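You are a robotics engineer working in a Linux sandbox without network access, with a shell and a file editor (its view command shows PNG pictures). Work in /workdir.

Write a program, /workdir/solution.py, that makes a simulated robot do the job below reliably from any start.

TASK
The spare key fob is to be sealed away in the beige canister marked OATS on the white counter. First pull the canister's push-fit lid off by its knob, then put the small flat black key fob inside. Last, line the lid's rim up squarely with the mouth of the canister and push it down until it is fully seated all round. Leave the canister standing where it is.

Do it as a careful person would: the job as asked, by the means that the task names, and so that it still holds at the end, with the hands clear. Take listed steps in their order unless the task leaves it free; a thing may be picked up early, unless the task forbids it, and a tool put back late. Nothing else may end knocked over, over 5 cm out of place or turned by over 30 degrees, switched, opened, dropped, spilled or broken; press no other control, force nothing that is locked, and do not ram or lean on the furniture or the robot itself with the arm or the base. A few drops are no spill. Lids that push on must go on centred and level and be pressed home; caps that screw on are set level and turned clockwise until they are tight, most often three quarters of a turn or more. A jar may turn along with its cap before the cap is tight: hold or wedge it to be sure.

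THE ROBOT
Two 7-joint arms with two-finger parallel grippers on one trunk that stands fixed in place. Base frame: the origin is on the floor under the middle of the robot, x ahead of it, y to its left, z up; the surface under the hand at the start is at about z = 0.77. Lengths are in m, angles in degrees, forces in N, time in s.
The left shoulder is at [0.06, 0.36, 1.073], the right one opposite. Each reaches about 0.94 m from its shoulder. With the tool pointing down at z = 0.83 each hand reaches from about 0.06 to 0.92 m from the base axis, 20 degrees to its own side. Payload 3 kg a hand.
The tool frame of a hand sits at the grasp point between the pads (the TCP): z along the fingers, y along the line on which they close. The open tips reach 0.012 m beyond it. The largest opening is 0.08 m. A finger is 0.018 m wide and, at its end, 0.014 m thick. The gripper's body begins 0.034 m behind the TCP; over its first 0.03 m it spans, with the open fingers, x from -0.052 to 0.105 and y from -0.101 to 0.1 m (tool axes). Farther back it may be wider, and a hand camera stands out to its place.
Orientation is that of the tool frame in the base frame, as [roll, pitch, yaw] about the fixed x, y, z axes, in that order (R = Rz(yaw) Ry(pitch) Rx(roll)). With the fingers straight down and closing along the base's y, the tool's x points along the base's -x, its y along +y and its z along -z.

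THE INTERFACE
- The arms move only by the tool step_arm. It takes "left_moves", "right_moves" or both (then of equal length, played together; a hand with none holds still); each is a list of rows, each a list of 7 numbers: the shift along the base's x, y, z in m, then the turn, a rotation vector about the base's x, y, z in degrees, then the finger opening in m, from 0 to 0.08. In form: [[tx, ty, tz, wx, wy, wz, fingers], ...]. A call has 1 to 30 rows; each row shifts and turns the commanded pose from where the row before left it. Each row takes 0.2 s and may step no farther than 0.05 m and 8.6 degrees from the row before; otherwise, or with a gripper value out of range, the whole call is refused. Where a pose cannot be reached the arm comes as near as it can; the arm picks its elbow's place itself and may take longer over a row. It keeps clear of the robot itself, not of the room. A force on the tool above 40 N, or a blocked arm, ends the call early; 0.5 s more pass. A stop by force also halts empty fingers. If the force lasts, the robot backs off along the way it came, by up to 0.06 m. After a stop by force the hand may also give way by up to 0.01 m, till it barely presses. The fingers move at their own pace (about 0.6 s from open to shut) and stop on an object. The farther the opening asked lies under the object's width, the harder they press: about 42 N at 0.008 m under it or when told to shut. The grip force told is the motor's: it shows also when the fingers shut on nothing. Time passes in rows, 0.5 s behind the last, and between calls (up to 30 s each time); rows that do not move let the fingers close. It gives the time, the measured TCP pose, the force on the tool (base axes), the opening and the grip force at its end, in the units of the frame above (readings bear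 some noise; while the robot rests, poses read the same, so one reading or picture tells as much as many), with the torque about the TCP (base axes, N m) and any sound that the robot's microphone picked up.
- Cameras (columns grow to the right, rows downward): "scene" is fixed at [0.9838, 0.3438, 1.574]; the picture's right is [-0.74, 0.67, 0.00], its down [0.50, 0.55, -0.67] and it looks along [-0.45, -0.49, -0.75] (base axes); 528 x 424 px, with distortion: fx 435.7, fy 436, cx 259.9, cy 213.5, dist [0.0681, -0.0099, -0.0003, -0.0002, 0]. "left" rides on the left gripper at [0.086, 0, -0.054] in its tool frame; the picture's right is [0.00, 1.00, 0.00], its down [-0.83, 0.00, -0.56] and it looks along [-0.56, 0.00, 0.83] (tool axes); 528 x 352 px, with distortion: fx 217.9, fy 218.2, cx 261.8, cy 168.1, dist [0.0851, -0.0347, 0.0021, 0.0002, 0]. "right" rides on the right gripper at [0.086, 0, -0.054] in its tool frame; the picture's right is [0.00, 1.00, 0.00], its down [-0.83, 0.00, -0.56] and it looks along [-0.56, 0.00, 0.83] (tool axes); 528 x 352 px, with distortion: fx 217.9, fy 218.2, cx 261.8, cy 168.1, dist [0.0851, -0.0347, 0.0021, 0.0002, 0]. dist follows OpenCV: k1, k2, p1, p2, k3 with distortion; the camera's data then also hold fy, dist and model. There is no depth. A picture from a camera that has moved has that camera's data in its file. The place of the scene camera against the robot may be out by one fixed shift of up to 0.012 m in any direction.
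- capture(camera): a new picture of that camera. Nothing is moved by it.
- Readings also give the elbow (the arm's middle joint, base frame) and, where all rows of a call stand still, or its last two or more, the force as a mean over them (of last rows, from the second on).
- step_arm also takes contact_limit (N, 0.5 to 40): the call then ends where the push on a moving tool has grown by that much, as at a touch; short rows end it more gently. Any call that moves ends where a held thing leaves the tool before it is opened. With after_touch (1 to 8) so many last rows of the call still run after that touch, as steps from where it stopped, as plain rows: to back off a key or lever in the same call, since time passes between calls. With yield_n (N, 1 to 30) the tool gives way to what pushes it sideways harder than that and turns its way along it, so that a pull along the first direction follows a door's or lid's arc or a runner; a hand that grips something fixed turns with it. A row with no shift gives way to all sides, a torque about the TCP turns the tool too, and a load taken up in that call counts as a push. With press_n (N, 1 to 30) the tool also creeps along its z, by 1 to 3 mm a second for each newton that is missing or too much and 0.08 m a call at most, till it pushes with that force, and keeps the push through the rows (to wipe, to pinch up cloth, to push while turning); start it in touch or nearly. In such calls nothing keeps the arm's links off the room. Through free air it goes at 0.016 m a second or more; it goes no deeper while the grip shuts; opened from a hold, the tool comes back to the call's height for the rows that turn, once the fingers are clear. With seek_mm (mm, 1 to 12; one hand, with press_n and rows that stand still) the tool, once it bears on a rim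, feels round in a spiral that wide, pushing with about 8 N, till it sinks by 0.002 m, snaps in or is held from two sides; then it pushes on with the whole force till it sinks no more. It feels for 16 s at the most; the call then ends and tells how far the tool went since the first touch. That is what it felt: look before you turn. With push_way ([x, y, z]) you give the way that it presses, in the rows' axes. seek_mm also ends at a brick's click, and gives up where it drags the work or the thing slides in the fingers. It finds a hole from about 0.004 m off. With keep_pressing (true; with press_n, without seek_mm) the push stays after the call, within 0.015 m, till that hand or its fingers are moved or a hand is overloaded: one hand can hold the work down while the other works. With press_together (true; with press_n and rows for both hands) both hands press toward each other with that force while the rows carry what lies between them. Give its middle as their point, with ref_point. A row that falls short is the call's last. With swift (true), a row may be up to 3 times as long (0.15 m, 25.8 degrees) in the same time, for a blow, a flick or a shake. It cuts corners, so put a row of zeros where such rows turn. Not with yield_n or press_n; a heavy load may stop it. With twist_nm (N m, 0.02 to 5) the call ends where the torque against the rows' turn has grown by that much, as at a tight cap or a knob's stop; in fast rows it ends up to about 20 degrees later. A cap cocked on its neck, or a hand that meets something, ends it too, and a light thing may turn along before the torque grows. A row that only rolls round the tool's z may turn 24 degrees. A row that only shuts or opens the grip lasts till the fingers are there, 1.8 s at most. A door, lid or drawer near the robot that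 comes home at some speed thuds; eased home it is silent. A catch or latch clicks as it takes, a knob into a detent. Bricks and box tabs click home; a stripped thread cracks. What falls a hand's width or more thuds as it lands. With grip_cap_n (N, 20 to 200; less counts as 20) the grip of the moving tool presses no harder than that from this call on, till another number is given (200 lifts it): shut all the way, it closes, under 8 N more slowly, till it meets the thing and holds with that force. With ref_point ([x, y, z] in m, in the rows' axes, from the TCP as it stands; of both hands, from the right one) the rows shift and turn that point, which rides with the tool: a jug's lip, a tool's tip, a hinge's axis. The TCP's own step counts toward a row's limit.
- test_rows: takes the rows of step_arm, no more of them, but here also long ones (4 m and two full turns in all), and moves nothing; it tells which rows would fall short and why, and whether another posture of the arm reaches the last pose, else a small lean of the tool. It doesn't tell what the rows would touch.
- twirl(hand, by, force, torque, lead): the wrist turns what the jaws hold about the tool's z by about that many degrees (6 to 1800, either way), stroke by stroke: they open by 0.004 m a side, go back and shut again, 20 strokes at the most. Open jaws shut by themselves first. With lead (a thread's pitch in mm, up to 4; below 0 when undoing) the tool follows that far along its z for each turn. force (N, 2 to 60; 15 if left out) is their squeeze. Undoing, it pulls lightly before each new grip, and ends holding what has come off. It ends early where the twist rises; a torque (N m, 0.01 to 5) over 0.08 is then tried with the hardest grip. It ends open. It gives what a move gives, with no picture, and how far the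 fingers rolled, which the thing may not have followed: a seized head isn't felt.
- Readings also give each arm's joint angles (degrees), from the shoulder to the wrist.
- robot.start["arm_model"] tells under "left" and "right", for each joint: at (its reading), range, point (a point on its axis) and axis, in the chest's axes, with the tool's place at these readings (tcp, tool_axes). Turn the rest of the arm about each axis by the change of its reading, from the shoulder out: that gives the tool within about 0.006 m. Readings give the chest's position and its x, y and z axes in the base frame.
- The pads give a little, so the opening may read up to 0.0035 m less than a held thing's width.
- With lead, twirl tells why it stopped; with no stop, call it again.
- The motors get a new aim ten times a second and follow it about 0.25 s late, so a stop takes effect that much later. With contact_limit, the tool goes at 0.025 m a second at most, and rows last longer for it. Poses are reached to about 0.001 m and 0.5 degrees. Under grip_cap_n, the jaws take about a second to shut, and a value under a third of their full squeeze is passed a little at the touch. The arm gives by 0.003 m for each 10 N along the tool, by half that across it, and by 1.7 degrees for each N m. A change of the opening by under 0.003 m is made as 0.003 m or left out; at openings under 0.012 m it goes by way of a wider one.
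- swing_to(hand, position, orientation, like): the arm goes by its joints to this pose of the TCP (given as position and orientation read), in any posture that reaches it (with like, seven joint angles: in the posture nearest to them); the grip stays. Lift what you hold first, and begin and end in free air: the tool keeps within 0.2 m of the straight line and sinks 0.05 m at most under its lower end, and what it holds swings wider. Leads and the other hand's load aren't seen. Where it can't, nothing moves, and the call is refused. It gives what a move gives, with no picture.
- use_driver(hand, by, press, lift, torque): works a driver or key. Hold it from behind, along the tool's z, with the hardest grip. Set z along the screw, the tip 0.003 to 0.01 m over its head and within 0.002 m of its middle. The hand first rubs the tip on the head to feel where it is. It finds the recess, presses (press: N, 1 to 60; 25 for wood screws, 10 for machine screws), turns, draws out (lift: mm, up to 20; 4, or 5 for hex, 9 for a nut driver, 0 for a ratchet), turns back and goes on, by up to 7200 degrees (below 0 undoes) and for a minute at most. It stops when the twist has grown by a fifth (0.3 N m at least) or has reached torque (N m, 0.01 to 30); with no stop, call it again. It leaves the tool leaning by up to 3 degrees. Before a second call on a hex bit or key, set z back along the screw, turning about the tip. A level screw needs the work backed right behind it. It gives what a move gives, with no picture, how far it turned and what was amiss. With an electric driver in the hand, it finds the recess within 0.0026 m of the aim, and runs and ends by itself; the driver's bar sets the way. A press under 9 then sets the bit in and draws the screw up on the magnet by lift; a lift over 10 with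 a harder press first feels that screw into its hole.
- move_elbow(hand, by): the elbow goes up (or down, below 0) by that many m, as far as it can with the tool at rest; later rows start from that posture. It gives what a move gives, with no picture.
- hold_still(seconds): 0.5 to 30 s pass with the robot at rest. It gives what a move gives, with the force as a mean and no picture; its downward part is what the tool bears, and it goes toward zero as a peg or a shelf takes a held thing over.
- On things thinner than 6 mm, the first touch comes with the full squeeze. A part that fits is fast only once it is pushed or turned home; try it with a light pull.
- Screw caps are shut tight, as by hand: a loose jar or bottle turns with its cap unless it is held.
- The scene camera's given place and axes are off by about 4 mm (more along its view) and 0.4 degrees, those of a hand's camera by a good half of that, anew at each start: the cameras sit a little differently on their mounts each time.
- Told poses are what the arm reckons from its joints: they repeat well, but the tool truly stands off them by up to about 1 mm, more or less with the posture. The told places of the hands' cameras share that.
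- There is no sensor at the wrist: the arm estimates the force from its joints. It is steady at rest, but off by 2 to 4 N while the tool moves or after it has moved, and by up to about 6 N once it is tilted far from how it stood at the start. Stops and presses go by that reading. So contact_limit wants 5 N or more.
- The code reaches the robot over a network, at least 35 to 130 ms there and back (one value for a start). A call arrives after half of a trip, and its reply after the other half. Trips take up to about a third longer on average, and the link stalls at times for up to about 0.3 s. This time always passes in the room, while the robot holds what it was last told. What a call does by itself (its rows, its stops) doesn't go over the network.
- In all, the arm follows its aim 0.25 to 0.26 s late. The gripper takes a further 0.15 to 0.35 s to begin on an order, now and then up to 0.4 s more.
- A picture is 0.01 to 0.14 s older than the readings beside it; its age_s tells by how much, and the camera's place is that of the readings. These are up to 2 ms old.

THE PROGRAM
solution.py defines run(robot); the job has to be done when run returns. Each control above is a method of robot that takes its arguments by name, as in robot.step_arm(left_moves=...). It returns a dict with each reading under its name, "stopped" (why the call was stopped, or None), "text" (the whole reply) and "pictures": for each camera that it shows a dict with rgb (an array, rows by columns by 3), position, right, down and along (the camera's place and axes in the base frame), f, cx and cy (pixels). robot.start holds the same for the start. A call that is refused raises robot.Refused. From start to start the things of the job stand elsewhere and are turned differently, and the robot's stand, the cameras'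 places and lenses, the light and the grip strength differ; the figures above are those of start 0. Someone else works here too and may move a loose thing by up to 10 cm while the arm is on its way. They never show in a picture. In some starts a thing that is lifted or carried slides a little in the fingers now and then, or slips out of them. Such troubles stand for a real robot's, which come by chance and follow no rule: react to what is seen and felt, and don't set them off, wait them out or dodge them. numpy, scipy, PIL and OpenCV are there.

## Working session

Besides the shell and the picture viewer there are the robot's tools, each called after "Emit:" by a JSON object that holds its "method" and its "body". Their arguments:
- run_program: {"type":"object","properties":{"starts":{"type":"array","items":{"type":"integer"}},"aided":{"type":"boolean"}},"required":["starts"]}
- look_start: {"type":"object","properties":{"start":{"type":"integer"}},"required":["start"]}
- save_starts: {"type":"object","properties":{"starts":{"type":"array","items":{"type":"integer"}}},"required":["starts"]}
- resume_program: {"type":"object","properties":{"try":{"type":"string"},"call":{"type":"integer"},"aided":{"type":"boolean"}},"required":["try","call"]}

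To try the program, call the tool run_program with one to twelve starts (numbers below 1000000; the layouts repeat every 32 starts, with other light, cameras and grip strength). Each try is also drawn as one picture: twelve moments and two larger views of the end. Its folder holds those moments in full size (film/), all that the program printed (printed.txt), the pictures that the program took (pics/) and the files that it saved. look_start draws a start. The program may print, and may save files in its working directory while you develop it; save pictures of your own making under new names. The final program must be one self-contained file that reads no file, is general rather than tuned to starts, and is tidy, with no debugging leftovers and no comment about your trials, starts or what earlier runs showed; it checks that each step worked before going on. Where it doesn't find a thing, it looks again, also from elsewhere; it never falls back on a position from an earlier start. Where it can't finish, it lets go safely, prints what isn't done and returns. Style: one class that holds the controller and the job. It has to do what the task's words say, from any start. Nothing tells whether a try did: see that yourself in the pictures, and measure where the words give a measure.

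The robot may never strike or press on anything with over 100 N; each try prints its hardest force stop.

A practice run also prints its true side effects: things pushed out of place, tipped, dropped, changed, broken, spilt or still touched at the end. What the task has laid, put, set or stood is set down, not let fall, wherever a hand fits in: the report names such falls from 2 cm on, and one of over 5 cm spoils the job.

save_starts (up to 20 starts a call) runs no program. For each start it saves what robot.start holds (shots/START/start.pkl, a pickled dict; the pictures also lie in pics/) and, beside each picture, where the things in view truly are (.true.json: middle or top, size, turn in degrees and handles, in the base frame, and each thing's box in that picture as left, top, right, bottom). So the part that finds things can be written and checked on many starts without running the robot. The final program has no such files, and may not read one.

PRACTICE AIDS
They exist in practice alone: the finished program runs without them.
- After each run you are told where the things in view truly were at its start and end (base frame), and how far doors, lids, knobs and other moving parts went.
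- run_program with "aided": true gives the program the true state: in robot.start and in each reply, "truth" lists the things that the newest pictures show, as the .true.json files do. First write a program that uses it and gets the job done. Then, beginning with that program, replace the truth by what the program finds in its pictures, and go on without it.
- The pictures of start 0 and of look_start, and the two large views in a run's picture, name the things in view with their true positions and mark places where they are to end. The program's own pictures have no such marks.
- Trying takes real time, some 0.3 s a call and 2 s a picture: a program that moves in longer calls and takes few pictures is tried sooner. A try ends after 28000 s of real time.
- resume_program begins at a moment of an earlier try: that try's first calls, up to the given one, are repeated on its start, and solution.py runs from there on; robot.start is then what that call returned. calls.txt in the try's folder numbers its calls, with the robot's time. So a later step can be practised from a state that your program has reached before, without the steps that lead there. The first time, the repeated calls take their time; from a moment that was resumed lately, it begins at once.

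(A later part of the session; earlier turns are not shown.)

View /workdir/dev/m0.png

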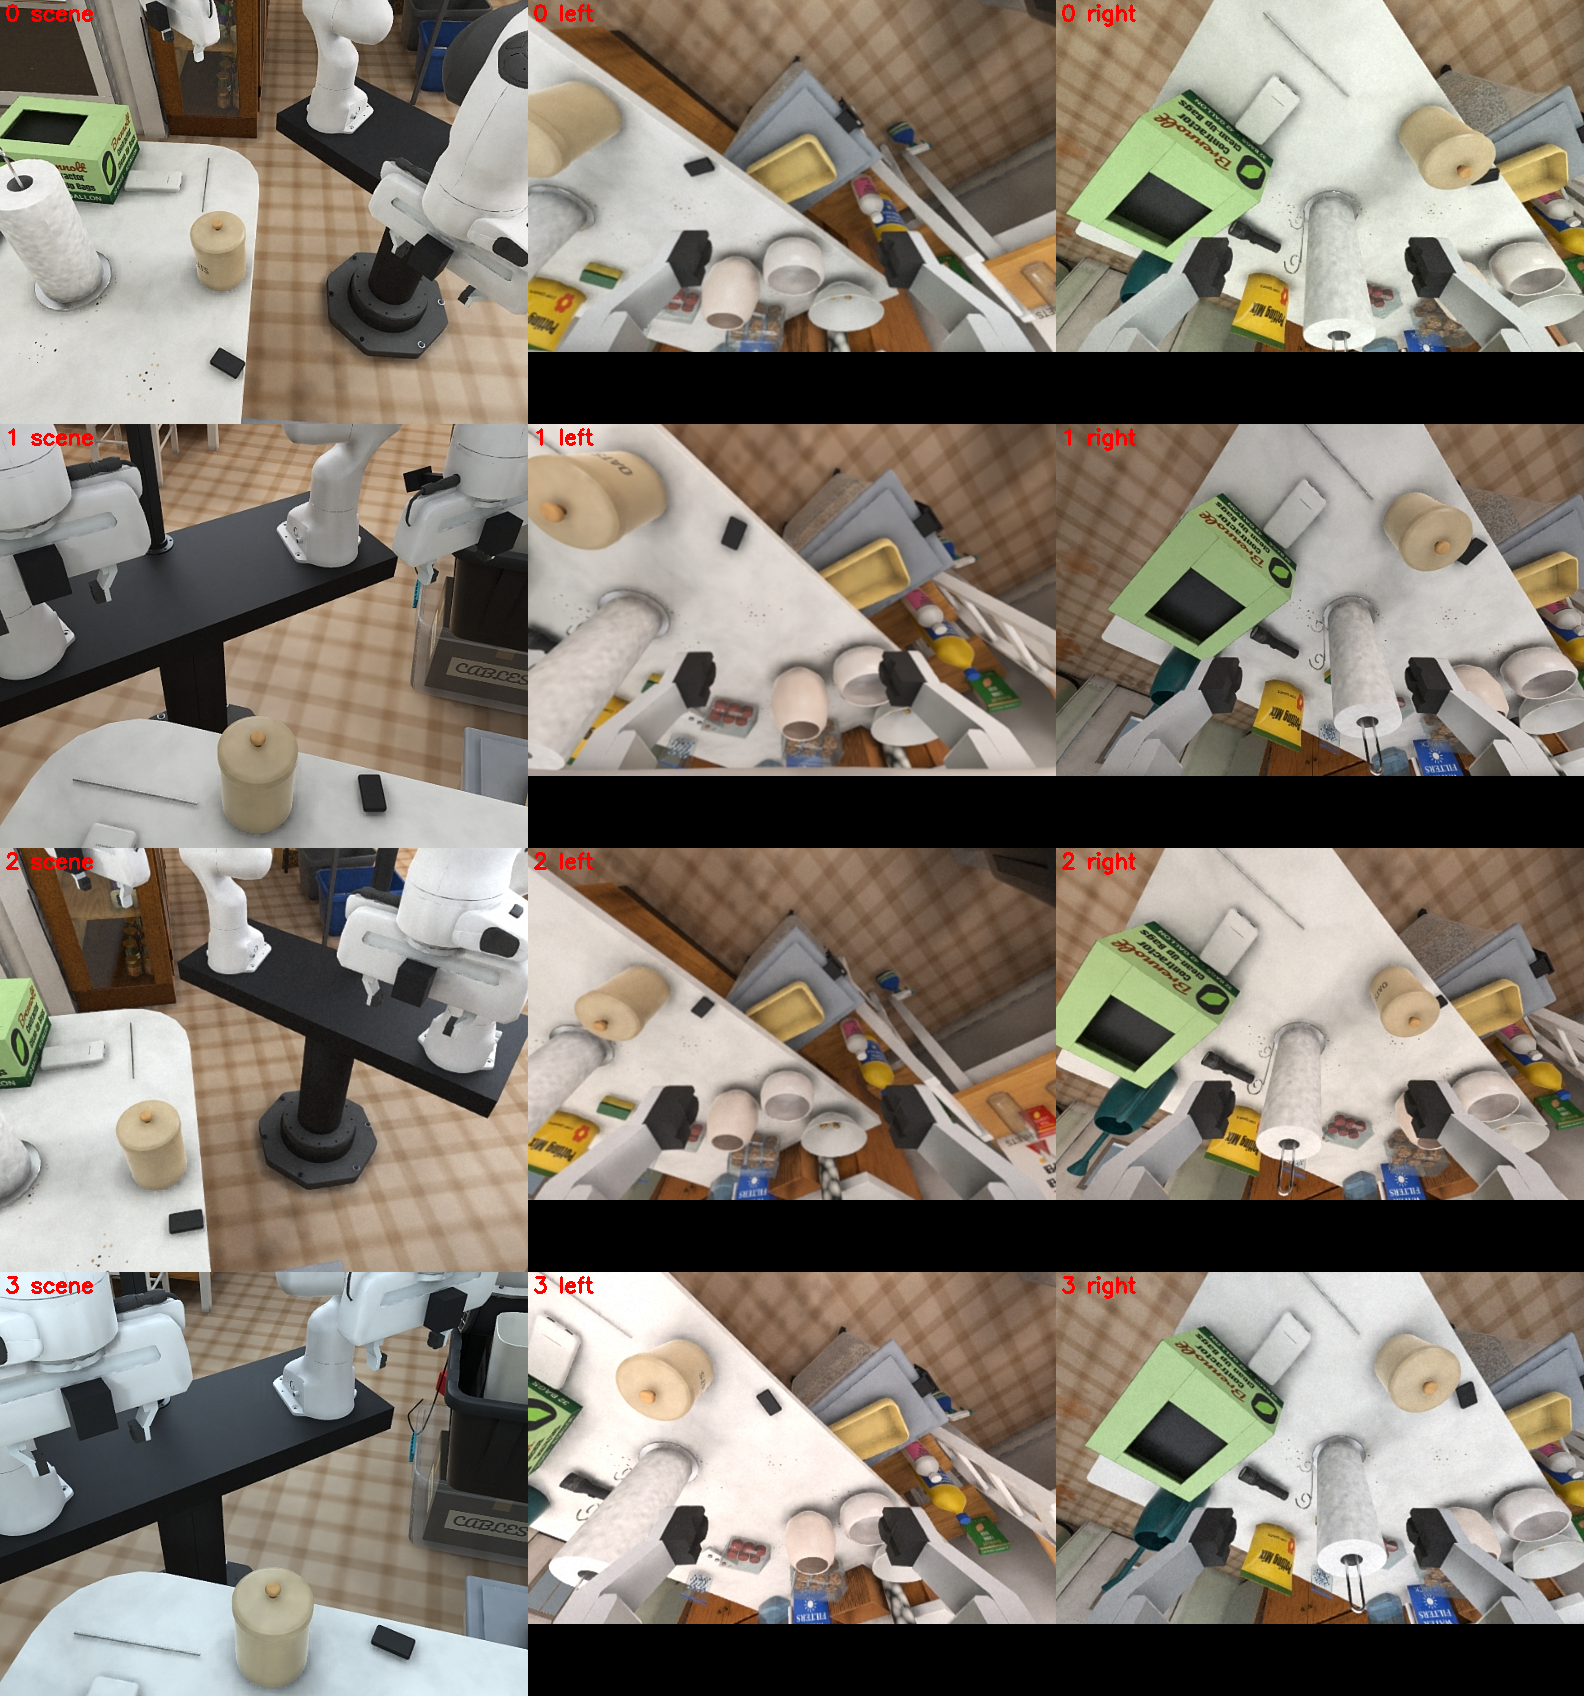

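View /workdir/dev/m2.png

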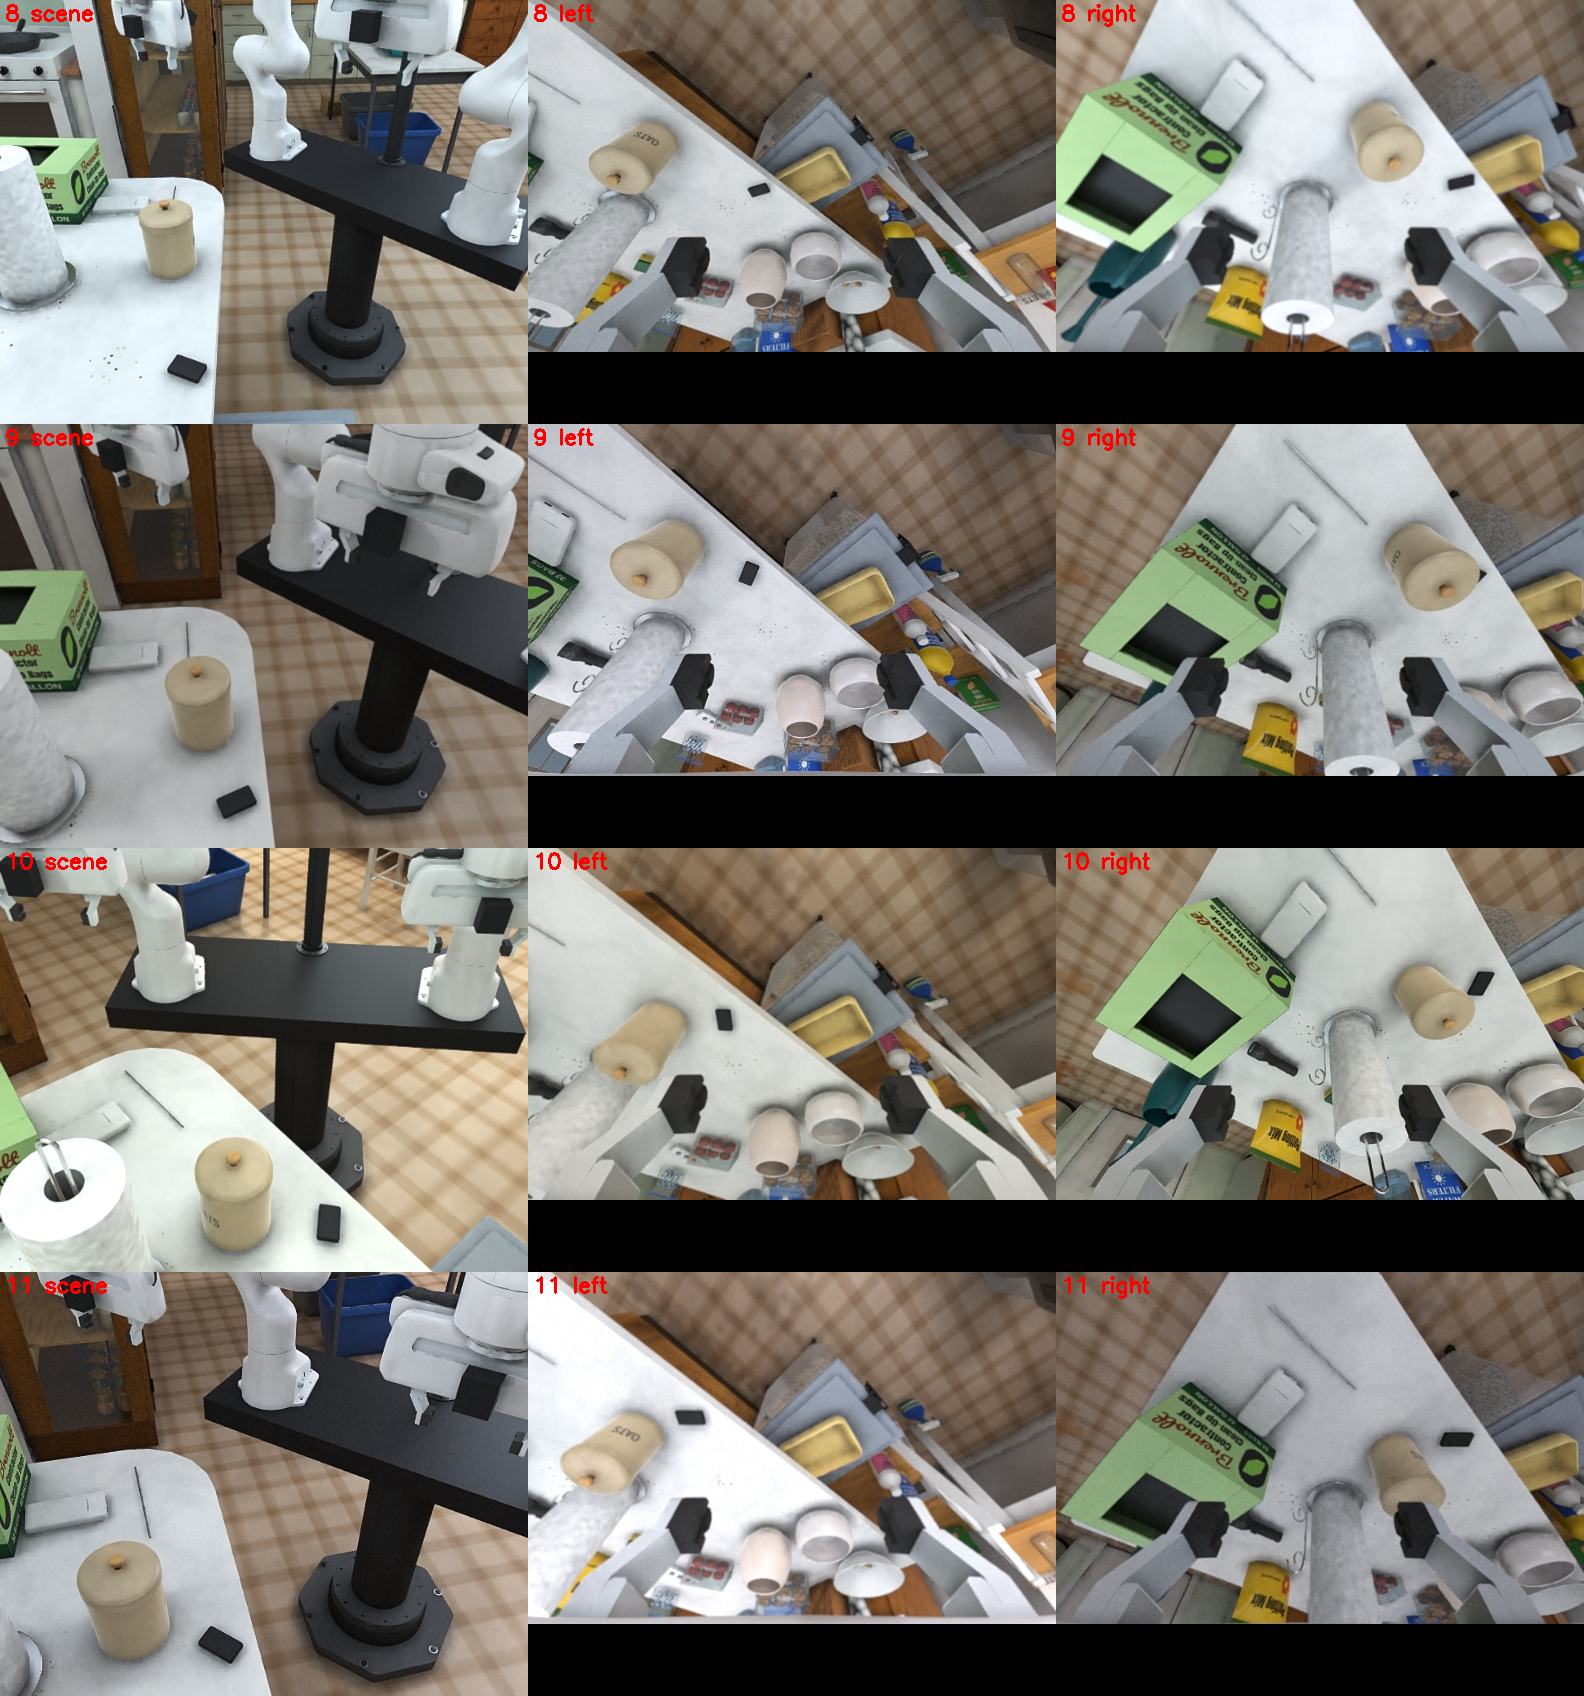

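```bash
cd /workdir; cat > dev/crop.py <<'E'
import pickle, sys, json, numpy as np, cv2
out=[]
for i,c in [(1,'scene'),(3,'scene'),(5,'scene'),(17,'scene'),(1,'left'),(5,'right'),(13,'scene'),(19,'scene')]:
    im=cv2.imread(f'shots/{i}/pics/000_{c}.png')
    t=[t for t in json.load(open(f'shots/{i}/pics/000_{c}.true.json'))['things'] if t['name']=='canister'][0]
    b=t['box']; cx=(b[0]+b[2])//2; cy=(b[1]+b[3])//2-10
    im=cv2.copyMakeBorder(im,100,100,100,100,cv2.BORDER_CONSTANT)
    out.append(cv2.resize(im[cy+100-70:cy+100+70,cx+100-70:cx+100+70],None,fx=2.8,fy=2.8,interpolation=cv2.INTER_CUBIC))
cv2.imwrite('dev/c.png',np.vstack([np.hstack(out[:4]),np.hstack(out[4:])]))
E
python3 dev/crop.py
```

```text
(no output)
```

View /workdir/dev/c.png

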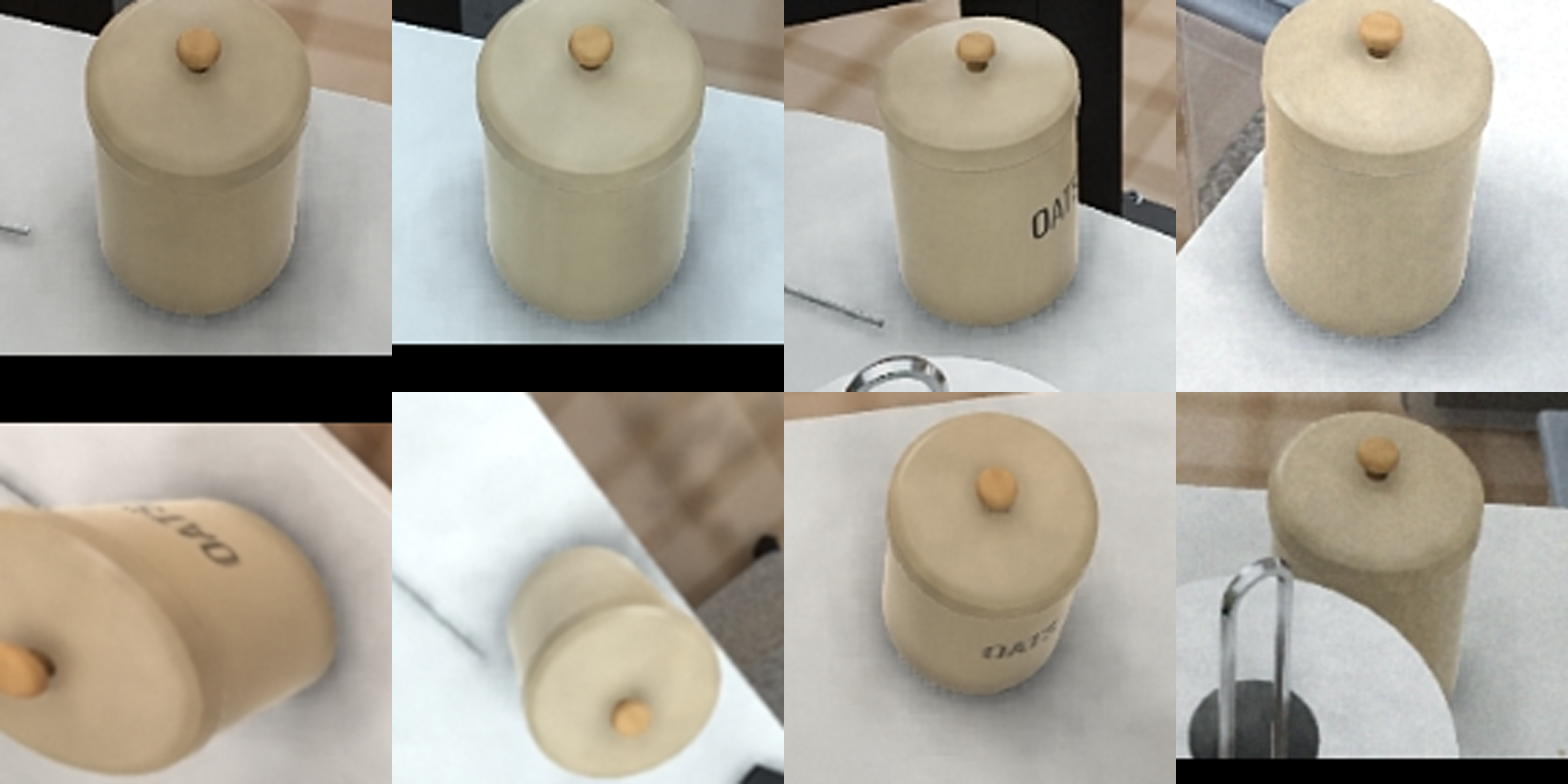

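Emit:
{"method": "save_starts", "body": {"starts": [20,21,22,23,24,25,26,27,28,29,30,31]}}

```text
shots/20: start.pkl, pics/000_scene.true.json, pics/000_right.true.json, pics/000_left.true.json
shots/21: start.pkl, pics/000_scene.true.json, pics/000_right.true.json, pics/000_left.true.json
shots/22: start.pkl, pics/000_scene.true.json, pics/000_right.true.json, pics/000_left.true.json
shots/23: start.pkl, pics/000_scene.true.json, pics/000_right.true.json, pics/000_left.true.json
shots/24: start.pkl, pics/000_scene.true.json, pics/000_right.true.json, pics/000_left.true.json
shots/25: start.pkl, pics/000_scene.true.json, pics/000_right.true.json, pics/000_left.true.json
shots/26: start.pkl, pics/000_scene.true.json, pics/000_right.true.json, pics/000_left.true.json
shots/27: start.pkl, pics/000_scene.true.json, pics/000_right.true.json, pics/000_left.true.json
shots/28: start.pkl, pics/000_scene.true.json, pics/000_right.true.json, pics/000_left.true.json
shots/29: start.pkl, pics/000_scene.true.json, pics/000_right.true.json, pics/000_left.true.json
shots/30: start.pkl, pics/000_scene.true.json, pics/000_right.true.json, pics/000_left.true.json
shots/31: start.pkl, pics/000_scene.true.json, pics/000_right.true.json, pics/000_left.true.json
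```

```bash
cd /workdir; cat > dev/summ2.py <<'E'
import pickle, json, glob, sys, numpy as np, cv2, os
ids=sorted(int(os.path.basename(p)) for p in glob.glob('shots/*'))
for i in ids:
    s=pickle.load(open(f'shots/{i}/start.pkl','rb'))
    th={}
    for c in ['scene','left','right']:
        for t in json.load(open(f'shots/{i}/pics/000_{c}.true.json'))['things']:
            th.setdefault(t['name'],dict(t,cams=''))
            if 'box' in t: th[t['name']]['cams']+=c[0]
    c=np.array(th['canister']['centre'][:2]); f=np.array(th['key fob']['centre'][:2])
    L=np.array([.06,.36]);R=np.array([.06,-.36]); n=np.linalg.norm
    st=np.array(th['plant stake']['centre'][:2]) if 'plant stake' in th else None
    tw=st+[0.389,0.05] if st is not None else None
    print(i,c,f,th['key fob']['yaw'],'canL %.3f canR %.3f fobL %.3f fobR %.3f d %.3f'%(n(c-L),n(c-R),n(f-L),n(f-R),n(c-f)), 'tw %.3f'%n(tw-c) if tw is not None else '', th['canister']['size'],th['key fob']['cams'])
E
python3 dev/summ2.py
cat > solution.py <<'E'
import numpy as np, cv2
from scipy.spatial.transform import Rotation as Rot
class X:
    def __init__(s,robot):
        s.r=robot; s.last=robot.start; s.w={'left':.08,'right':.08}
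        s.cmd={h:(np.array(s.last[h+'_position']),Rot.from_euler('xyz',s.last[h+'_orientation'],degrees=True)) for h in ('left','right')}
    def show(s,h,tag=''):
        l=s.last
        print(tag,l['time_s'],l[h+'_position'],l[h+'_orientation'],'F',l[h+'_wrist_force'],'T',l[h+'_wrist_torque'],l[h+'_width'],l[h+'_grip_force'],l['stopped'],list(l.get('pictures',{})))
        for t in l.get('truth',[]) if isinstance(l.get('truth',[]),list) else []:
            if t['name'] in('lid','canister','key fob'): print('     ',t['name'],t['centre'],t['tilt'])
    def go(s,h,p=None,R=None,w=None,step=.04,**k):
        p0,R0=s.cmd[h]
        p=p0 if p is None else np.array(p,float); R=R0 if R is None else R
        if w is not None: s.w[h]=w
        rv=(R*R0.inv()).as_rotvec(degrees=True)
        n=int(max(1,np.ceil(np.linalg.norm(p-p0)/step),np.ceil(np.linalg.norm(rv)/8)))
        row=[*map(float,(p-p0)/n),*map(float,rv/n),s.w[h]]
        while n>0:
            s.last=s.r.step_arm(**{h+'_moves':[row]*min(n,30)},**k); n-=30
        s.cmd[h]=(p,R)
        if s.last['stopped']:
            s.cmd[h]=(np.array(s.last[h+'_position']),Rot.from_euler('xyz',s.last[h+'_orientation'],degrees=True))
        s.show(h)
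def run(robot):
    x=X(robot)
    print(type(robot.start['truth']), robot.start['truth'])
    T={t['name']:t for t in robot.start['truth']}
    k=np.array(T['lid']['handles'][0])
    x.go('right',k+[0,0,.15]); print(x.last['text']); print(x.last.keys())
    robot.capture(camera='right')
    x.go('right',k+[0,0,.06]); robot.capture(camera='right')
    x.go('right',k+[0,0,-.002],w=.05); robot.capture(camera='right')
    x.go('right',w=0.0); print(x.last['text'])
    robot.capture(camera='right')
    for i in range(12):
        x.go('right',x.cmd['right'][0]+[0,0,.002])
    x.last=robot.capture(camera='scene'); print(x.last['text'],x.last.get('truth'))
    x.go('right',x.cmd['right'][0]+[0,0,.03],step=.005)
    x.last=robot.capture(camera='scene'); print(x.last['text'],x.last.get('truth'))
    x.last=robot.hold_still(seconds=1); x.show('right')
    robot.capture(camera='right')
E
```

```text
0 [ 0.684 -0.117] [0.807 0.054] 108.0 canL 0.785 canR 0.670 fobL 0.807 fobR 0.854 d 0.211 tw 0.316 [0.106, 0.106, 0.135] slr
1 [ 0.581 -0.134] [0.657 0.025] 152.0 canL 0.718 canR 0.568 fobL 0.685 fobR 0.710 d 0.176 tw 0.301 [0.106, 0.106, 0.135] slr
2 [ 0.746 -0.002] [0.802 0.118] -45.0 canL 0.776 canR 0.774 fobL 0.780 fobR 0.883 d 0.132  [0.106, 0.106, 0.135] slr
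3 [ 0.595 -0.124] [0.672 0.045] 32.0 canL 0.721 canR 0.585 fobL 0.688 fobR 0.734 d 0.186 tw 0.292 [0.106, 0.106, 0.135] slr
4 [ 0.651 -0.197] [0.743 0.025] -13.0 canL 0.812 canR 0.613 fobL 0.761 fobR 0.784 d 0.240 tw 0.259 [0.106, 0.106, 0.135] slr
5 [ 0.546 -0.181] [0.697 0.01 ] -111.0 canL 0.727 canR 0.518 fobL 0.727 fobR 0.737 d 0.243 tw 0.364 [0.106, 0.106, 0.135] slr
6 [ 0.654 -0.179] [0.758 0.058] 84.0 canL 0.802 canR 0.621 fobL 0.761 fobR 0.814 d 0.259 tw 0.286 [0.106, 0.106, 0.135] slr
7 [ 0.656 -0.134] [0.813 0.048] 162.0 canL 0.774 canR 0.637 fobL 0.815 fobR 0.856 d 0.240 tw 0.252 [0.106, 0.106, 0.135] slr
8 [ 0.704 -0.082] [0.86 0.16] -70.0 canL 0.781 canR 0.701 fobL 0.825 fobR 0.954 d 0.288 tw 0.279 [0.106, 0.106, 0.135] slr
9 [ 0.664 -0.121] [0.737 0.024] 155.0 canL 0.772 canR 0.650 fobL 0.756 fobR 0.778 d 0.162 tw 0.294 [0.106, 0.106, 0.135] slr
10 [ 0.717 -0.092] [0.711 0.052] -3.0 canL 0.797 canR 0.710 fobL 0.720 fobR 0.770 d 0.144 tw 0.208 [0.106, 0.106, 0.135] slr
11 [ 0.767 -0.188] [ 0.724 -0.059] -90.0 canL 0.895 canR 0.728 fobL 0.785 fobR 0.729 d 0.136 tw 0.207 [0.106, 0.106, 0.135] slr
12 [ 0.726 -0.165] [ 0.791 -0.006] 45.0 canL 0.848 canR 0.694 fobL 0.818 fobR 0.812 d 0.172 tw 0.204 [0.106, 0.106, 0.135] slr
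13 [ 0.67  -0.157] [ 0.785 -0.017] 158.0 canL 0.800 canR 0.643 fobL 0.817 fobR 0.802 d 0.181 tw 0.257 [0.106, 0.106, 0.135] slr
14 [ 0.795 -0.107] [0.875 0.124] 135.0 canL 0.871 canR 0.777 fobL 0.848 fobR 0.948 d 0.244 tw 0.242 [0.106, 0.106, 0.135] slr
15 [ 0.645 -0.158] [0.8   0.039] 120.0 canL 0.781 canR 0.619 fobL 0.807 fobR 0.841 d 0.251 tw 0.326 [0.106, 0.106, 0.135] slr
16 [ 0.737 -0.127] [ 0.824 -0.012] 84.0 canL 0.834 canR 0.716 fobL 0.850 fobR 0.840 d 0.144 tw 0.270 [0.106, 0.106, 0.135] sl
17 [ 0.63  -0.053] [0.795 0.17 ] 36.0 canL 0.704 canR 0.647 fobL 0.759 fobR 0.906 d 0.277  [0.106, 0.106, 0.135] slr
18 [ 0.703 -0.083] [0.899 0.22 ] 57.0 canL 0.781 canR 0.700 fobL 0.851 fobR 1.020 d 0.361  [0.106, 0.106, 0.135] slr
19 [ 0.791 -0.097] [0.878 0.048] -147.0 canL 0.862 canR 0.777 fobL 0.875 fobR 0.914 d 0.169 tw 0.257 [0.106, 0.106, 0.135] slr
20 [ 0.781 -0.105] [0.875 0.079] -100.0 canL 0.858 canR 0.765 fobL 0.862 fobR 0.926 d 0.207 tw 0.203 [0.106, 0.106, 0.135] slr
21 [ 0.769 -0.069] [0.901 0.123] -161.0 canL 0.829 canR 0.766 fobL 0.874 fobR 0.970 d 0.233 tw 0.242 [0.106, 0.106, 0.135] slr
22 [ 0.679 -0.121] [ 0.749 -0.018] -144.0 canL 0.784 canR 0.664 fobL 0.786 fobR 0.769 d 0.125 tw 0.268 [0.106, 0.106, 0.135] sl
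23 [ 0.792 -0.089] [0.771 0.083] -114.0 canL 0.859 canR 0.781 fobL 0.763 fobR 0.838 d 0.173  [0.106, 0.106, 0.135] slr
24 [ 0.753 -0.169] [0.845 0.012] 45.0 canL 0.872 canR 0.719 fobL 0.859 fobR 0.869 d 0.203 tw 0.180 [0.106, 0.106, 0.135] slr
25 [ 0.699 -0.024] [0.82  0.185] -75.0 canL 0.746 canR 0.722 fobL 0.780 fobR 0.935 d 0.241 tw 0.268 [0.106, 0.106, 0.135] slr
26 [ 0.82  -0.003] [0.762 0.108] -16.0 canL 0.842 canR 0.840 fobL 0.746 fobR 0.844 d 0.125 tw 0.201 [0.106, 0.106, 0.135] slr
27 [ 0.759 -0.133] [0.905 0.135] 28.0 canL 0.855 canR 0.735 fobL 0.874 fobR 0.979 d 0.305  [0.106, 0.106, 0.135] slr
28 [ 0.61  -0.084] [0.798 0.179] 165.0 canL 0.707 canR 0.615 fobL 0.760 fobR 0.914 d 0.323 tw 0.312 [0.106, 0.106, 0.135] slr
29 [ 0.689 -0.01 ] [0.776 0.165] 160.0 canL 0.730 canR 0.720 fobL 0.742 fobR 0.888 d 0.195  [0.106, 0.106, 0.135] slr
30 [ 0.675 -0.178] [0.829 0.13 ] 168.0 canL 0.817 canR 0.641 fobL 0.803 fobR 0.912 d 0.344 tw 0.266 [0.106, 0.106, 0.135] slr
31 [ 0.646 -0.213] [ 0.676 -0.004] -77.0 canL 0.820 canR 0.604 fobL 0.716 fobR 0.711 d 0.211 tw 0.260 [0.106, 0.106, 0.135] slr
```

Emit:
{"method": "run_program", "body": {"starts": [0], "aided": true}}

```text
start 0: the program ran to its end; ended at 19 s after 25 calls; force stops 0; side effects: chair canister/cap is still touched; picture: runs/003_start0/film.png
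truly, at the start (base frame, m): canister middle [0.684, -0.117, 0.837], turned 92.0 degrees; key fob middle [0.807, 0.054, 0.776], turned 108.0 degrees; lid middle [0.684, -0.117, 0.913], turned 92.0 degrees; plant stake middle [0.544, -0.361, 0.772], turned -132.0 degrees; power bank middle [0.643, -0.453, 0.778], turned -133.0 degrees; paper towel roll middle [0.933, -0.311, 0.918], turned -135.0 degrees
truly, at the end (base frame, m): canister middle [0.685, -0.116, 0.837], turned 91.0 degrees; key fob middle [0.807, 0.054, 0.776], turned 108.0 degrees; lid middle [0.685, -0.116, 0.965], turned 91.0 degrees; paper towel roll middle [0.933, -0.311, 0.918], turned -135.0 degrees; paper towel stand middle [0.933, -0.311, 0.95], turned -95.0 degrees; plant stake middle [0.544, -0.361, 0.772], turned -132.0 degrees; power bank middle [0.643, -0.453, 0.778], turned -133.0 degrees
': [0.685, -0.116, 0.837], 'size': [0.106, 0.106, 0.135], 'yaw': 91.0, 'tilt': 0, 'foot_top_z': [0.77, 0.905]}, {'name': 'key fob', 'centre': [0.807, 0.054, 0.776], 'size': [0.06, 0.035, 0.012], 'yaw': 108.0, 'tilt': 0, 'foot_top_z': [0.77, 0.782]}, {'name': 'lid', 'centre': [0.685, -0.116, 0.935], 'size': [0.112, 0.112, 0.044], 'yaw': 91.0, 'tilt': 0, 'foot_top_z': [0.913, 0.957], 'handles': [[0.685, -0.116, 0.952]]}, {'name': 'paper towel roll', 'centre': [0.933, -0.311, 0.918], 'size': [0.124, 0.124, 0.28], 'yaw': -135.0, 'tilt': 0, 'foot_top_z': [0.778, 1.058]}, {'name': 'paper towel stand', 'centre': [0.933, -0.311, 0.95], 'size': [0.156, 0.156, 0.36], 'yaw': -95.0, 'tilt': 0, 'foot_top_z': [0.77, 1.13]}, {'name': 'plant stake', 'centre': [0.544, -0.361, 0.772], 'size': [0.2, 0.004, 0.004], 'yaw': -132.0, 'tilt': 0, 'foot_top_z': [0.77, 0.774]}, {'name': 'power bank', 'centre': [0.643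, -0.453, 0.778], 'size': [0.068, 0.14, 0.016], 'yaw': -133.0, 'tilt': 0, 'foot_top_z': [0.77, 0.786]}]
 17.2 [0.6831, -0.1168, 0.9818] [180.0, 0.3, 180.0] F [0.7, -0.4, -0.1] T [0.16, 0.24, -0.09] 0.0195 41.7 None []
      canister [0.685, -0.116, 0.837] 0
      key fob [0.807, 0.054, 0.776] 0
      lid [0.685, -0.116, 0.965] 0
taken [{'name': 'canister', 'centre': [0.685, -0.116, 0.837], 'size': [0.106, 0.106, 0.135], 'yaw': 91.0, 'tilt': 0, 'foot_top_z': [0.77, 0.905]}, {'name': 'key fob', 'centre': [0.807, 0.054, 0.776], 'size': [0.06, 0.035, 0.012], 'yaw': 108.0, 'tilt': 0, 'foot_top_z': [0.77, 0.782]}, {'name': 'lid', 'centre': [0.685, -0.116, 0.965], 'size': [0.112, 0.112, 0.044], 'yaw': 91.0, 'tilt': 0, 'foot_top_z': [0.943, 0.987], 'handles': [[0.685, -0.116, 0.982]]}, {'name': 'paper towel roll', 'centre': [0.933, -0.311, 0.918], 'size': [0.124, 0.124, 0.28], 'yaw': -135.0, 'tilt': 0, 'foot_top_z': [0.778, 1.058]}, {'name': 'paper towel stand', 'centre': [0.933, -0.311, 0.95], 'size': [0.156, 0.156, 0.36], 'yaw': -95.0, 'tilt': 0, 'foot_top_z': [0.77, 1.13]}, {'name': 'plant stake', 'centre': [0.544, -0.361, 0.772], 'size': [0.2, 0.004, 0.004], 'yaw': -132.0, 'tilt': 0, 'foot_top_z': [0.77, 0.774]}, {'name': 'power bank', 'centre': [0.643, -0.453, 0.778], 'size': [0.068, 0.14, 0.016], 'yaw': -133.0, 'tilt': 0, 'foot_top_z': [0.77, 0.786]}]
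 18.8 [0.6832, -0.1168, 0.9816] [180.0, 0.3, 180.0] F [0.7, -0.3, -0.3] T [0.15, 0.26, -0.1] 0.0195 42.0 None []
      canister [0.685, -0.116, 0.837] 0
      key fob [0.807, 0.054, 0.776] 0
      lid [0.685, -0.116, 0.965] 0
```

```bash
cd /workdir; ls runs/003_start0 runs/003_start0/*/; cat runs/003_start0/calls.txt | cut -c1-200 | head -30; grep -v "^taken\|^<class" runs/003_start0/printed.txt | cut -c1-220 | grep -v "key fob"
```

```text
runs/003_start0:
calls.txt
film
film.png
pics
printed.txt
solution.py

runs/003_start0/film/:
00_0s.png
01_0s.png
02_6s.png
03_6s.png
04_12s.png
05_12s.png
06_15s.png
07_15s.png
08_17s.png
09_17s.png
10_19s.png
11_19s.png

runs/003_start0/pics/:
000_left.json
000_left.png
000_right.json
000_right.png
000_scene.json
000_scene.png
002_right.json
002_right.png
004_right.json
004_right.png
006_right.json
006_right.png
009_right.json
009_right.png
023_scene.json
023_scene.png
025_scene.json
025_scene.png
027_right.json
027_right.png
1 1.9 s step_arm
2 2.0 s capture
3 3.1 s step_arm
4 3.2 s capture
5 4.6 s step_arm
6 4.7 s capture
7 6.3 s step_arm
8 6.3 s capture
9 7.1 s step_arm
10 7.8 s step_arm
11 8.6 s step_arm
12 9.3 s step_arm
13 10.1 s step_arm
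14 10.8 s step_arm
15 11.5 s step_arm
16 12.3 s step_arm
17 13.0 s step_arm
18 13.8 s step_arm
19 14.5 s step_arm
20 15.2 s step_arm
21 15.3 s capture
22 17.2 s step_arm
23 17.3 s capture
24 18.8 s hold_still
25 18.8 s capture
 1.9 [0.684, -0.1168, 1.0794] [-179.8, -0.1, 179.9] F [1.1, -0.3, 0.9] T [0.11, 0.01, 0.1] 0.08 0.1 None []
      canister [0.684, -0.117, 0.837] 0
      lid [0.684, -0.117, 0.913] 0
time_s: 1.9
left_position: [0.6221, 0.2583, 1.1245]
left_orientation: [-180.0, 0.1, -180.0]
left_wrist_force: [-2.9, 0.4, 1.8]
left_wrist_torque: [0.01, -0.26, 0.0]
left_width: 0.08
left_grip_force: 0.1
left_joint angles: [6.4, 2.1, 3.9, 108.0, -0.1, 69.8, 10.4]
left_elbow: [0.153, 0.344, 1.3859]
right_position: [0.684, -0.1168, 1.0794]
right_orientation: [-179.8, -0.1, 179.9]
right_wrist_force: [1.1, -0.3, 0.9]
right_wrist_torque: [0.11, 0.01, 0.1]
right_width: 0.08
right_grip_force: 0.1
right_joint angles: [14.4, 21.8, 8.3, 87.8, -3.4, 70.9, 23.4]
right_elbow: [0.244, -0.3001, 1.336]
right joints allow a turn about the tool's z of: [100.0, -240.0]
chest position: [-0.0001, -0.0003, 1.073]
chest axes: [[1.0, 0.0, 0.0002], [0.0, 1.0, 0.0002], [-0.0002, -0.0002, 1.0]]
dict_keys(['stopped', 'text', 'time_s', 'left_position', 'left_orientation', 'left_wrist_force', 'left_wrist_torque', 'left_width', 'left_grip_force', 'left_joint angles', 'left_elbow', 'right_position', 'right_orientati
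 3.1 [0.6841, -0.1169, 0.9903] [180.0, 0.0, 179.9] F [0.8, -0.7, 0.3] T [0.09, 0.06, -0.06] 0.08 0.0 None []
      canister [0.684, -0.117, 0.837] 0
      lid [0.684, -0.117, 0.913] 0
 4.6 [0.6838, -0.117, 0.9299] [180.0, 0.1, 179.9] F [-0.2, -0.3, 6.1] T [-0.05, 0.07, -0.06] 0.0501 0.1 None []
      canister [0.685, -0.117, 0.837] 0
      lid [0.685, -0.117, 0.913] 0
 6.3 [0.6846, -0.1172, 0.9299] [179.9, 0.4, 180.0] F [-0.1, -0.5, 6.7] T [-0.2, 0.11, -0.12] 0.0195 42.2 None []
      canister [0.686, -0.117, 0.837] 0
      lid [0.686, -0.117, 0.913] 0
time_s: 6.3
left_position: [0.6222, 0.2589, 1.1244]
left_orientation: [-180.0, 0.1, -180.0]
left_wrist_force: [-0.3, 0.9, -1.3]
left_mean force: [-0.25, 0.95, -1.3]
left_wrist_torque: [-0.17, -0.12, -0.15]
left_width: 0.08
left_grip_force: 0.0
left_joint angles: [6.4, 2.2, 3.9, 107.9, -0.1, 69.9, 10.3]
left_elbow: [0.153, 0.344, 1.3859]
right_position: [0.6846, -0.1172, 0.9299]
right_orientation: [179.9, 0.4, 180.0]
right_wrist_force: [-0.1, -0.5, 6.7]
right_mean force: [-0.06, -0.53, 6.57]
right_wrist_torque: [-0.2, 0.11, -0.12]
right_width: 0.0195
right_grip_force: 42.2
right_joint angles: [14.7, 29.7, 7.5, 98.5, -4.8, 51.8, 24.2]
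right_elbow: [0.2771, -0.2921, 1.307]
right joints allow a turn about the tool's z of: [120.0, -260.0]
chest position: [-0.0, -0.0001, 1.073]
chest axes: [[1.0, 0.0, 0.0001], [0.0, 1.0, 0.0], [-0.0001, 0.0, 1.0]]
 7.1 [0.6838, -0.1168, 0.9297] [179.9, 0.4, 179.9] F [0.6, -0.1, 2.8] T [-0.19, 0.04, -0.13] 0.0195 41.9 None []
      canister [0.685, -0.116, 0.838] 0
      lid [0.685, -0.116, 0.913] 0
 7.8 [0.6834, -0.1165, 0.9314] [180.0, 0.2, 180.0] F [2.3, 0.0, -0.9] T [0.02, 0.2, -0.03] 0.0195 42.1 None []
      canister [0.685, -0.116, 0.837] 0
      lid [0.685, -0.116, 0.914] 0
 8.6 [0.6836, -0.1167, 0.9332] [180.0, 0.3, 180.0] F [1.0, 0.1, -0.8] T [-0.01, 0.1, 0.04] 0.0195 41.8 None []
      canister [0.685, -0.116, 0.837] 0
      lid [0.685, -0.116, 0.916] 0
 9.3 [0.6836, -0.1167, 0.9352] [180.0, 0.3, 180.0] F [0.6, -0.1, -2.3] T [0.01, 0.07, -0.05] 0.0195 41.8 None []
      canister [0.685, -0.116, 0.837] 0
      lid [0.685, -0.116, 0.918] 0
 10.1 [0.6835, -0.1167, 0.9371] [180.0, 0.3, 180.0] F [0.8, 0.0, -2.3] T [0.06, 0.05, -0.01] 0.0195 42.2 None []
      canister [0.685, -0.116, 0.837] 0
      lid [0.685, -0.116, 0.92] 0
 10.8 [0.6834, -0.1165, 0.9398] [180.0, 0.3, 180.0] F [-0.5, 0.9, -1.7] T [0.02, -0.03, -0.09] 0.0195 42.3 None []
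      canister [0.685, -0.116, 0.837] 0
      lid [0.685, -0.116, 0.923] 0
 11.5 [0.6837, -0.1166, 0.9416] [180.0, 0.3, 180.0] F [0.0, 0.2, -1.9] T [-0.03, 0.01, -0.16] 0.0195 42.0 None []
      canister [0.685, -0.116, 0.837] 0
      lid [0.685, -0.116, 0.925] 0
 12.3 [0.6836, -0.1165, 0.9437] [180.0, 0.3, 180.0] F [0.1, 0.7, -1.2] T [-0.02, 0.09, -0.12] 0.0195 42.5 None []
      canister [0.685, -0.116, 0.837] 0
      lid [0.685, -0.116, 0.927] 0
 13.0 [0.6836, -0.1165, 0.9454] [180.0, 0.3, 180.0] F [0.6, 0.6, -1.9] T [-0.01, 0.03, -0.15] 0.0195 41.9 None []
      canister [0.685, -0.116, 0.837] 0
      lid [0.685, -0.116, 0.929] 0
 13.8 [0.6838, -0.1166, 0.9479] [180.0, 0.3, 180.0] F [1.5, 0.5, -0.8] T [-0.19, 0.28, -0.07] 0.0195 42.0 None []
      canister [0.685, -0.116, 0.837] 0
      lid [0.685, -0.116, 0.931] 0
 14.5 [0.6837, -0.1164, 0.9495] [180.0, 0.3, 180.0] F [1.5, -0.4, -1.0] T [0.06, 0.18, 0.01] 0.0195 42.2 None []
      canister [0.685, -0.116, 0.837] 0
      lid [0.685, -0.116, 0.933] 0
 15.2 [0.6838, -0.1164, 0.9515] [180.0, 0.3, 180.0] F [0.8, 0.2, -1.1] T [0.03, 0.18, -0.07] 0.0195 42.3 None []
      canister [0.685, -0.116, 0.837] 0
      lid [0.685, -0.116, 0.935] 0
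 17.2 [0.6831, -0.1168, 0.9818] [180.0, 0.3, 180.0] F [0.7, -0.4, -0.1] T [0.16, 0.24, -0.09] 0.0195 41.7 None []
      canister [0.685, -0.116, 0.837] 0
      lid [0.685, -0.116, 0.965] 0
 18.8 [0.6832, -0.1168, 0.9816] [180.0, 0.3, 180.0] F [0.7, -0.3, -0.3] T [0.15, 0.26, -0.1] 0.0195 42.0 None []
      canister [0.685, -0.116, 0.837] 0
      lid [0.685, -0.116, 0.965] 0
```

View /workdir/runs/003_start0/film.png

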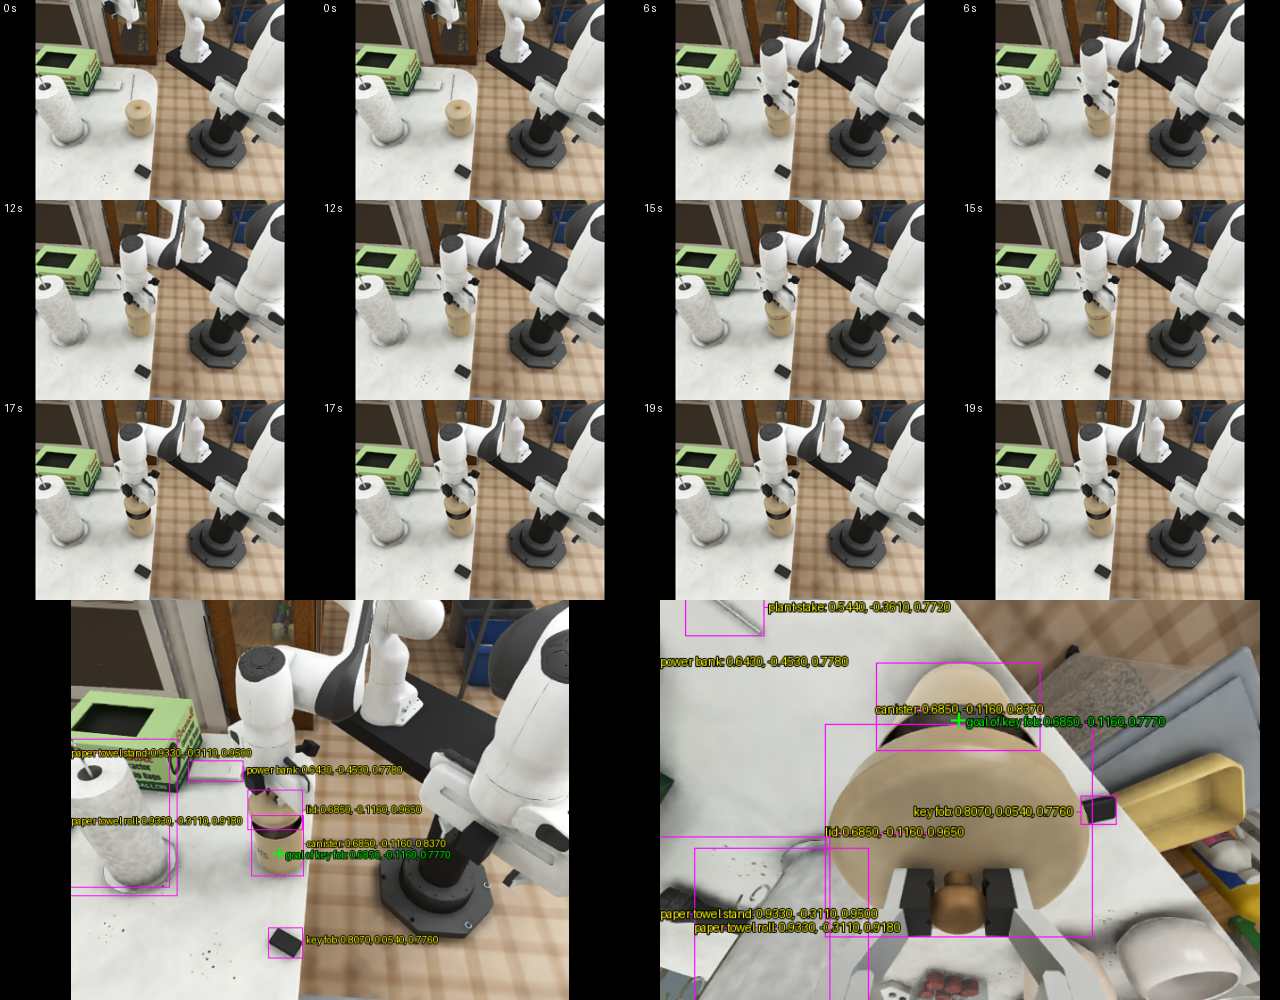

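```bash
cd /workdir; cat > dev/tile.py <<'E'
import sys, numpy as np, cv2
out=sys.argv[1]; cols=int(sys.argv[2]); sc=float(sys.argv[3]); fs=sys.argv[4:]
ims=[]
for f in fs:
    im=cv2.imread(f); im=cv2.resize(im,None,fx=sc,fy=sc,interpolation=cv2.INTER_CUBIC)
    cv2.putText(im,f.replace('runs/','').replace('pics/','')[-32:],(4,14),0,0.45,(0,0,255),1); ims.append(im)
H=max(i.shape[0] for i in ims);W=max(i.shape[1] for i in ims)
ims=[cv2.copyMakeBorder(i,0,H-i.shape[0],0,W-i.shape[1],cv2.BORDER_CONSTANT) for i in ims]
while len(ims)%cols: ims.append(np.zeros_like(ims[0]))
cv2.imwrite(out,np.vstack([np.hstack(ims[i:i+cols]) for i in range(0,len(ims),cols)]))
E
cd runs/003_start0/pics; python3 /workdir/dev/tile.py /workdir/dev/t.png 2 1.3 002_right.png 004_right.png 006_right.png 027_right.png
```

```text
(no output)
```

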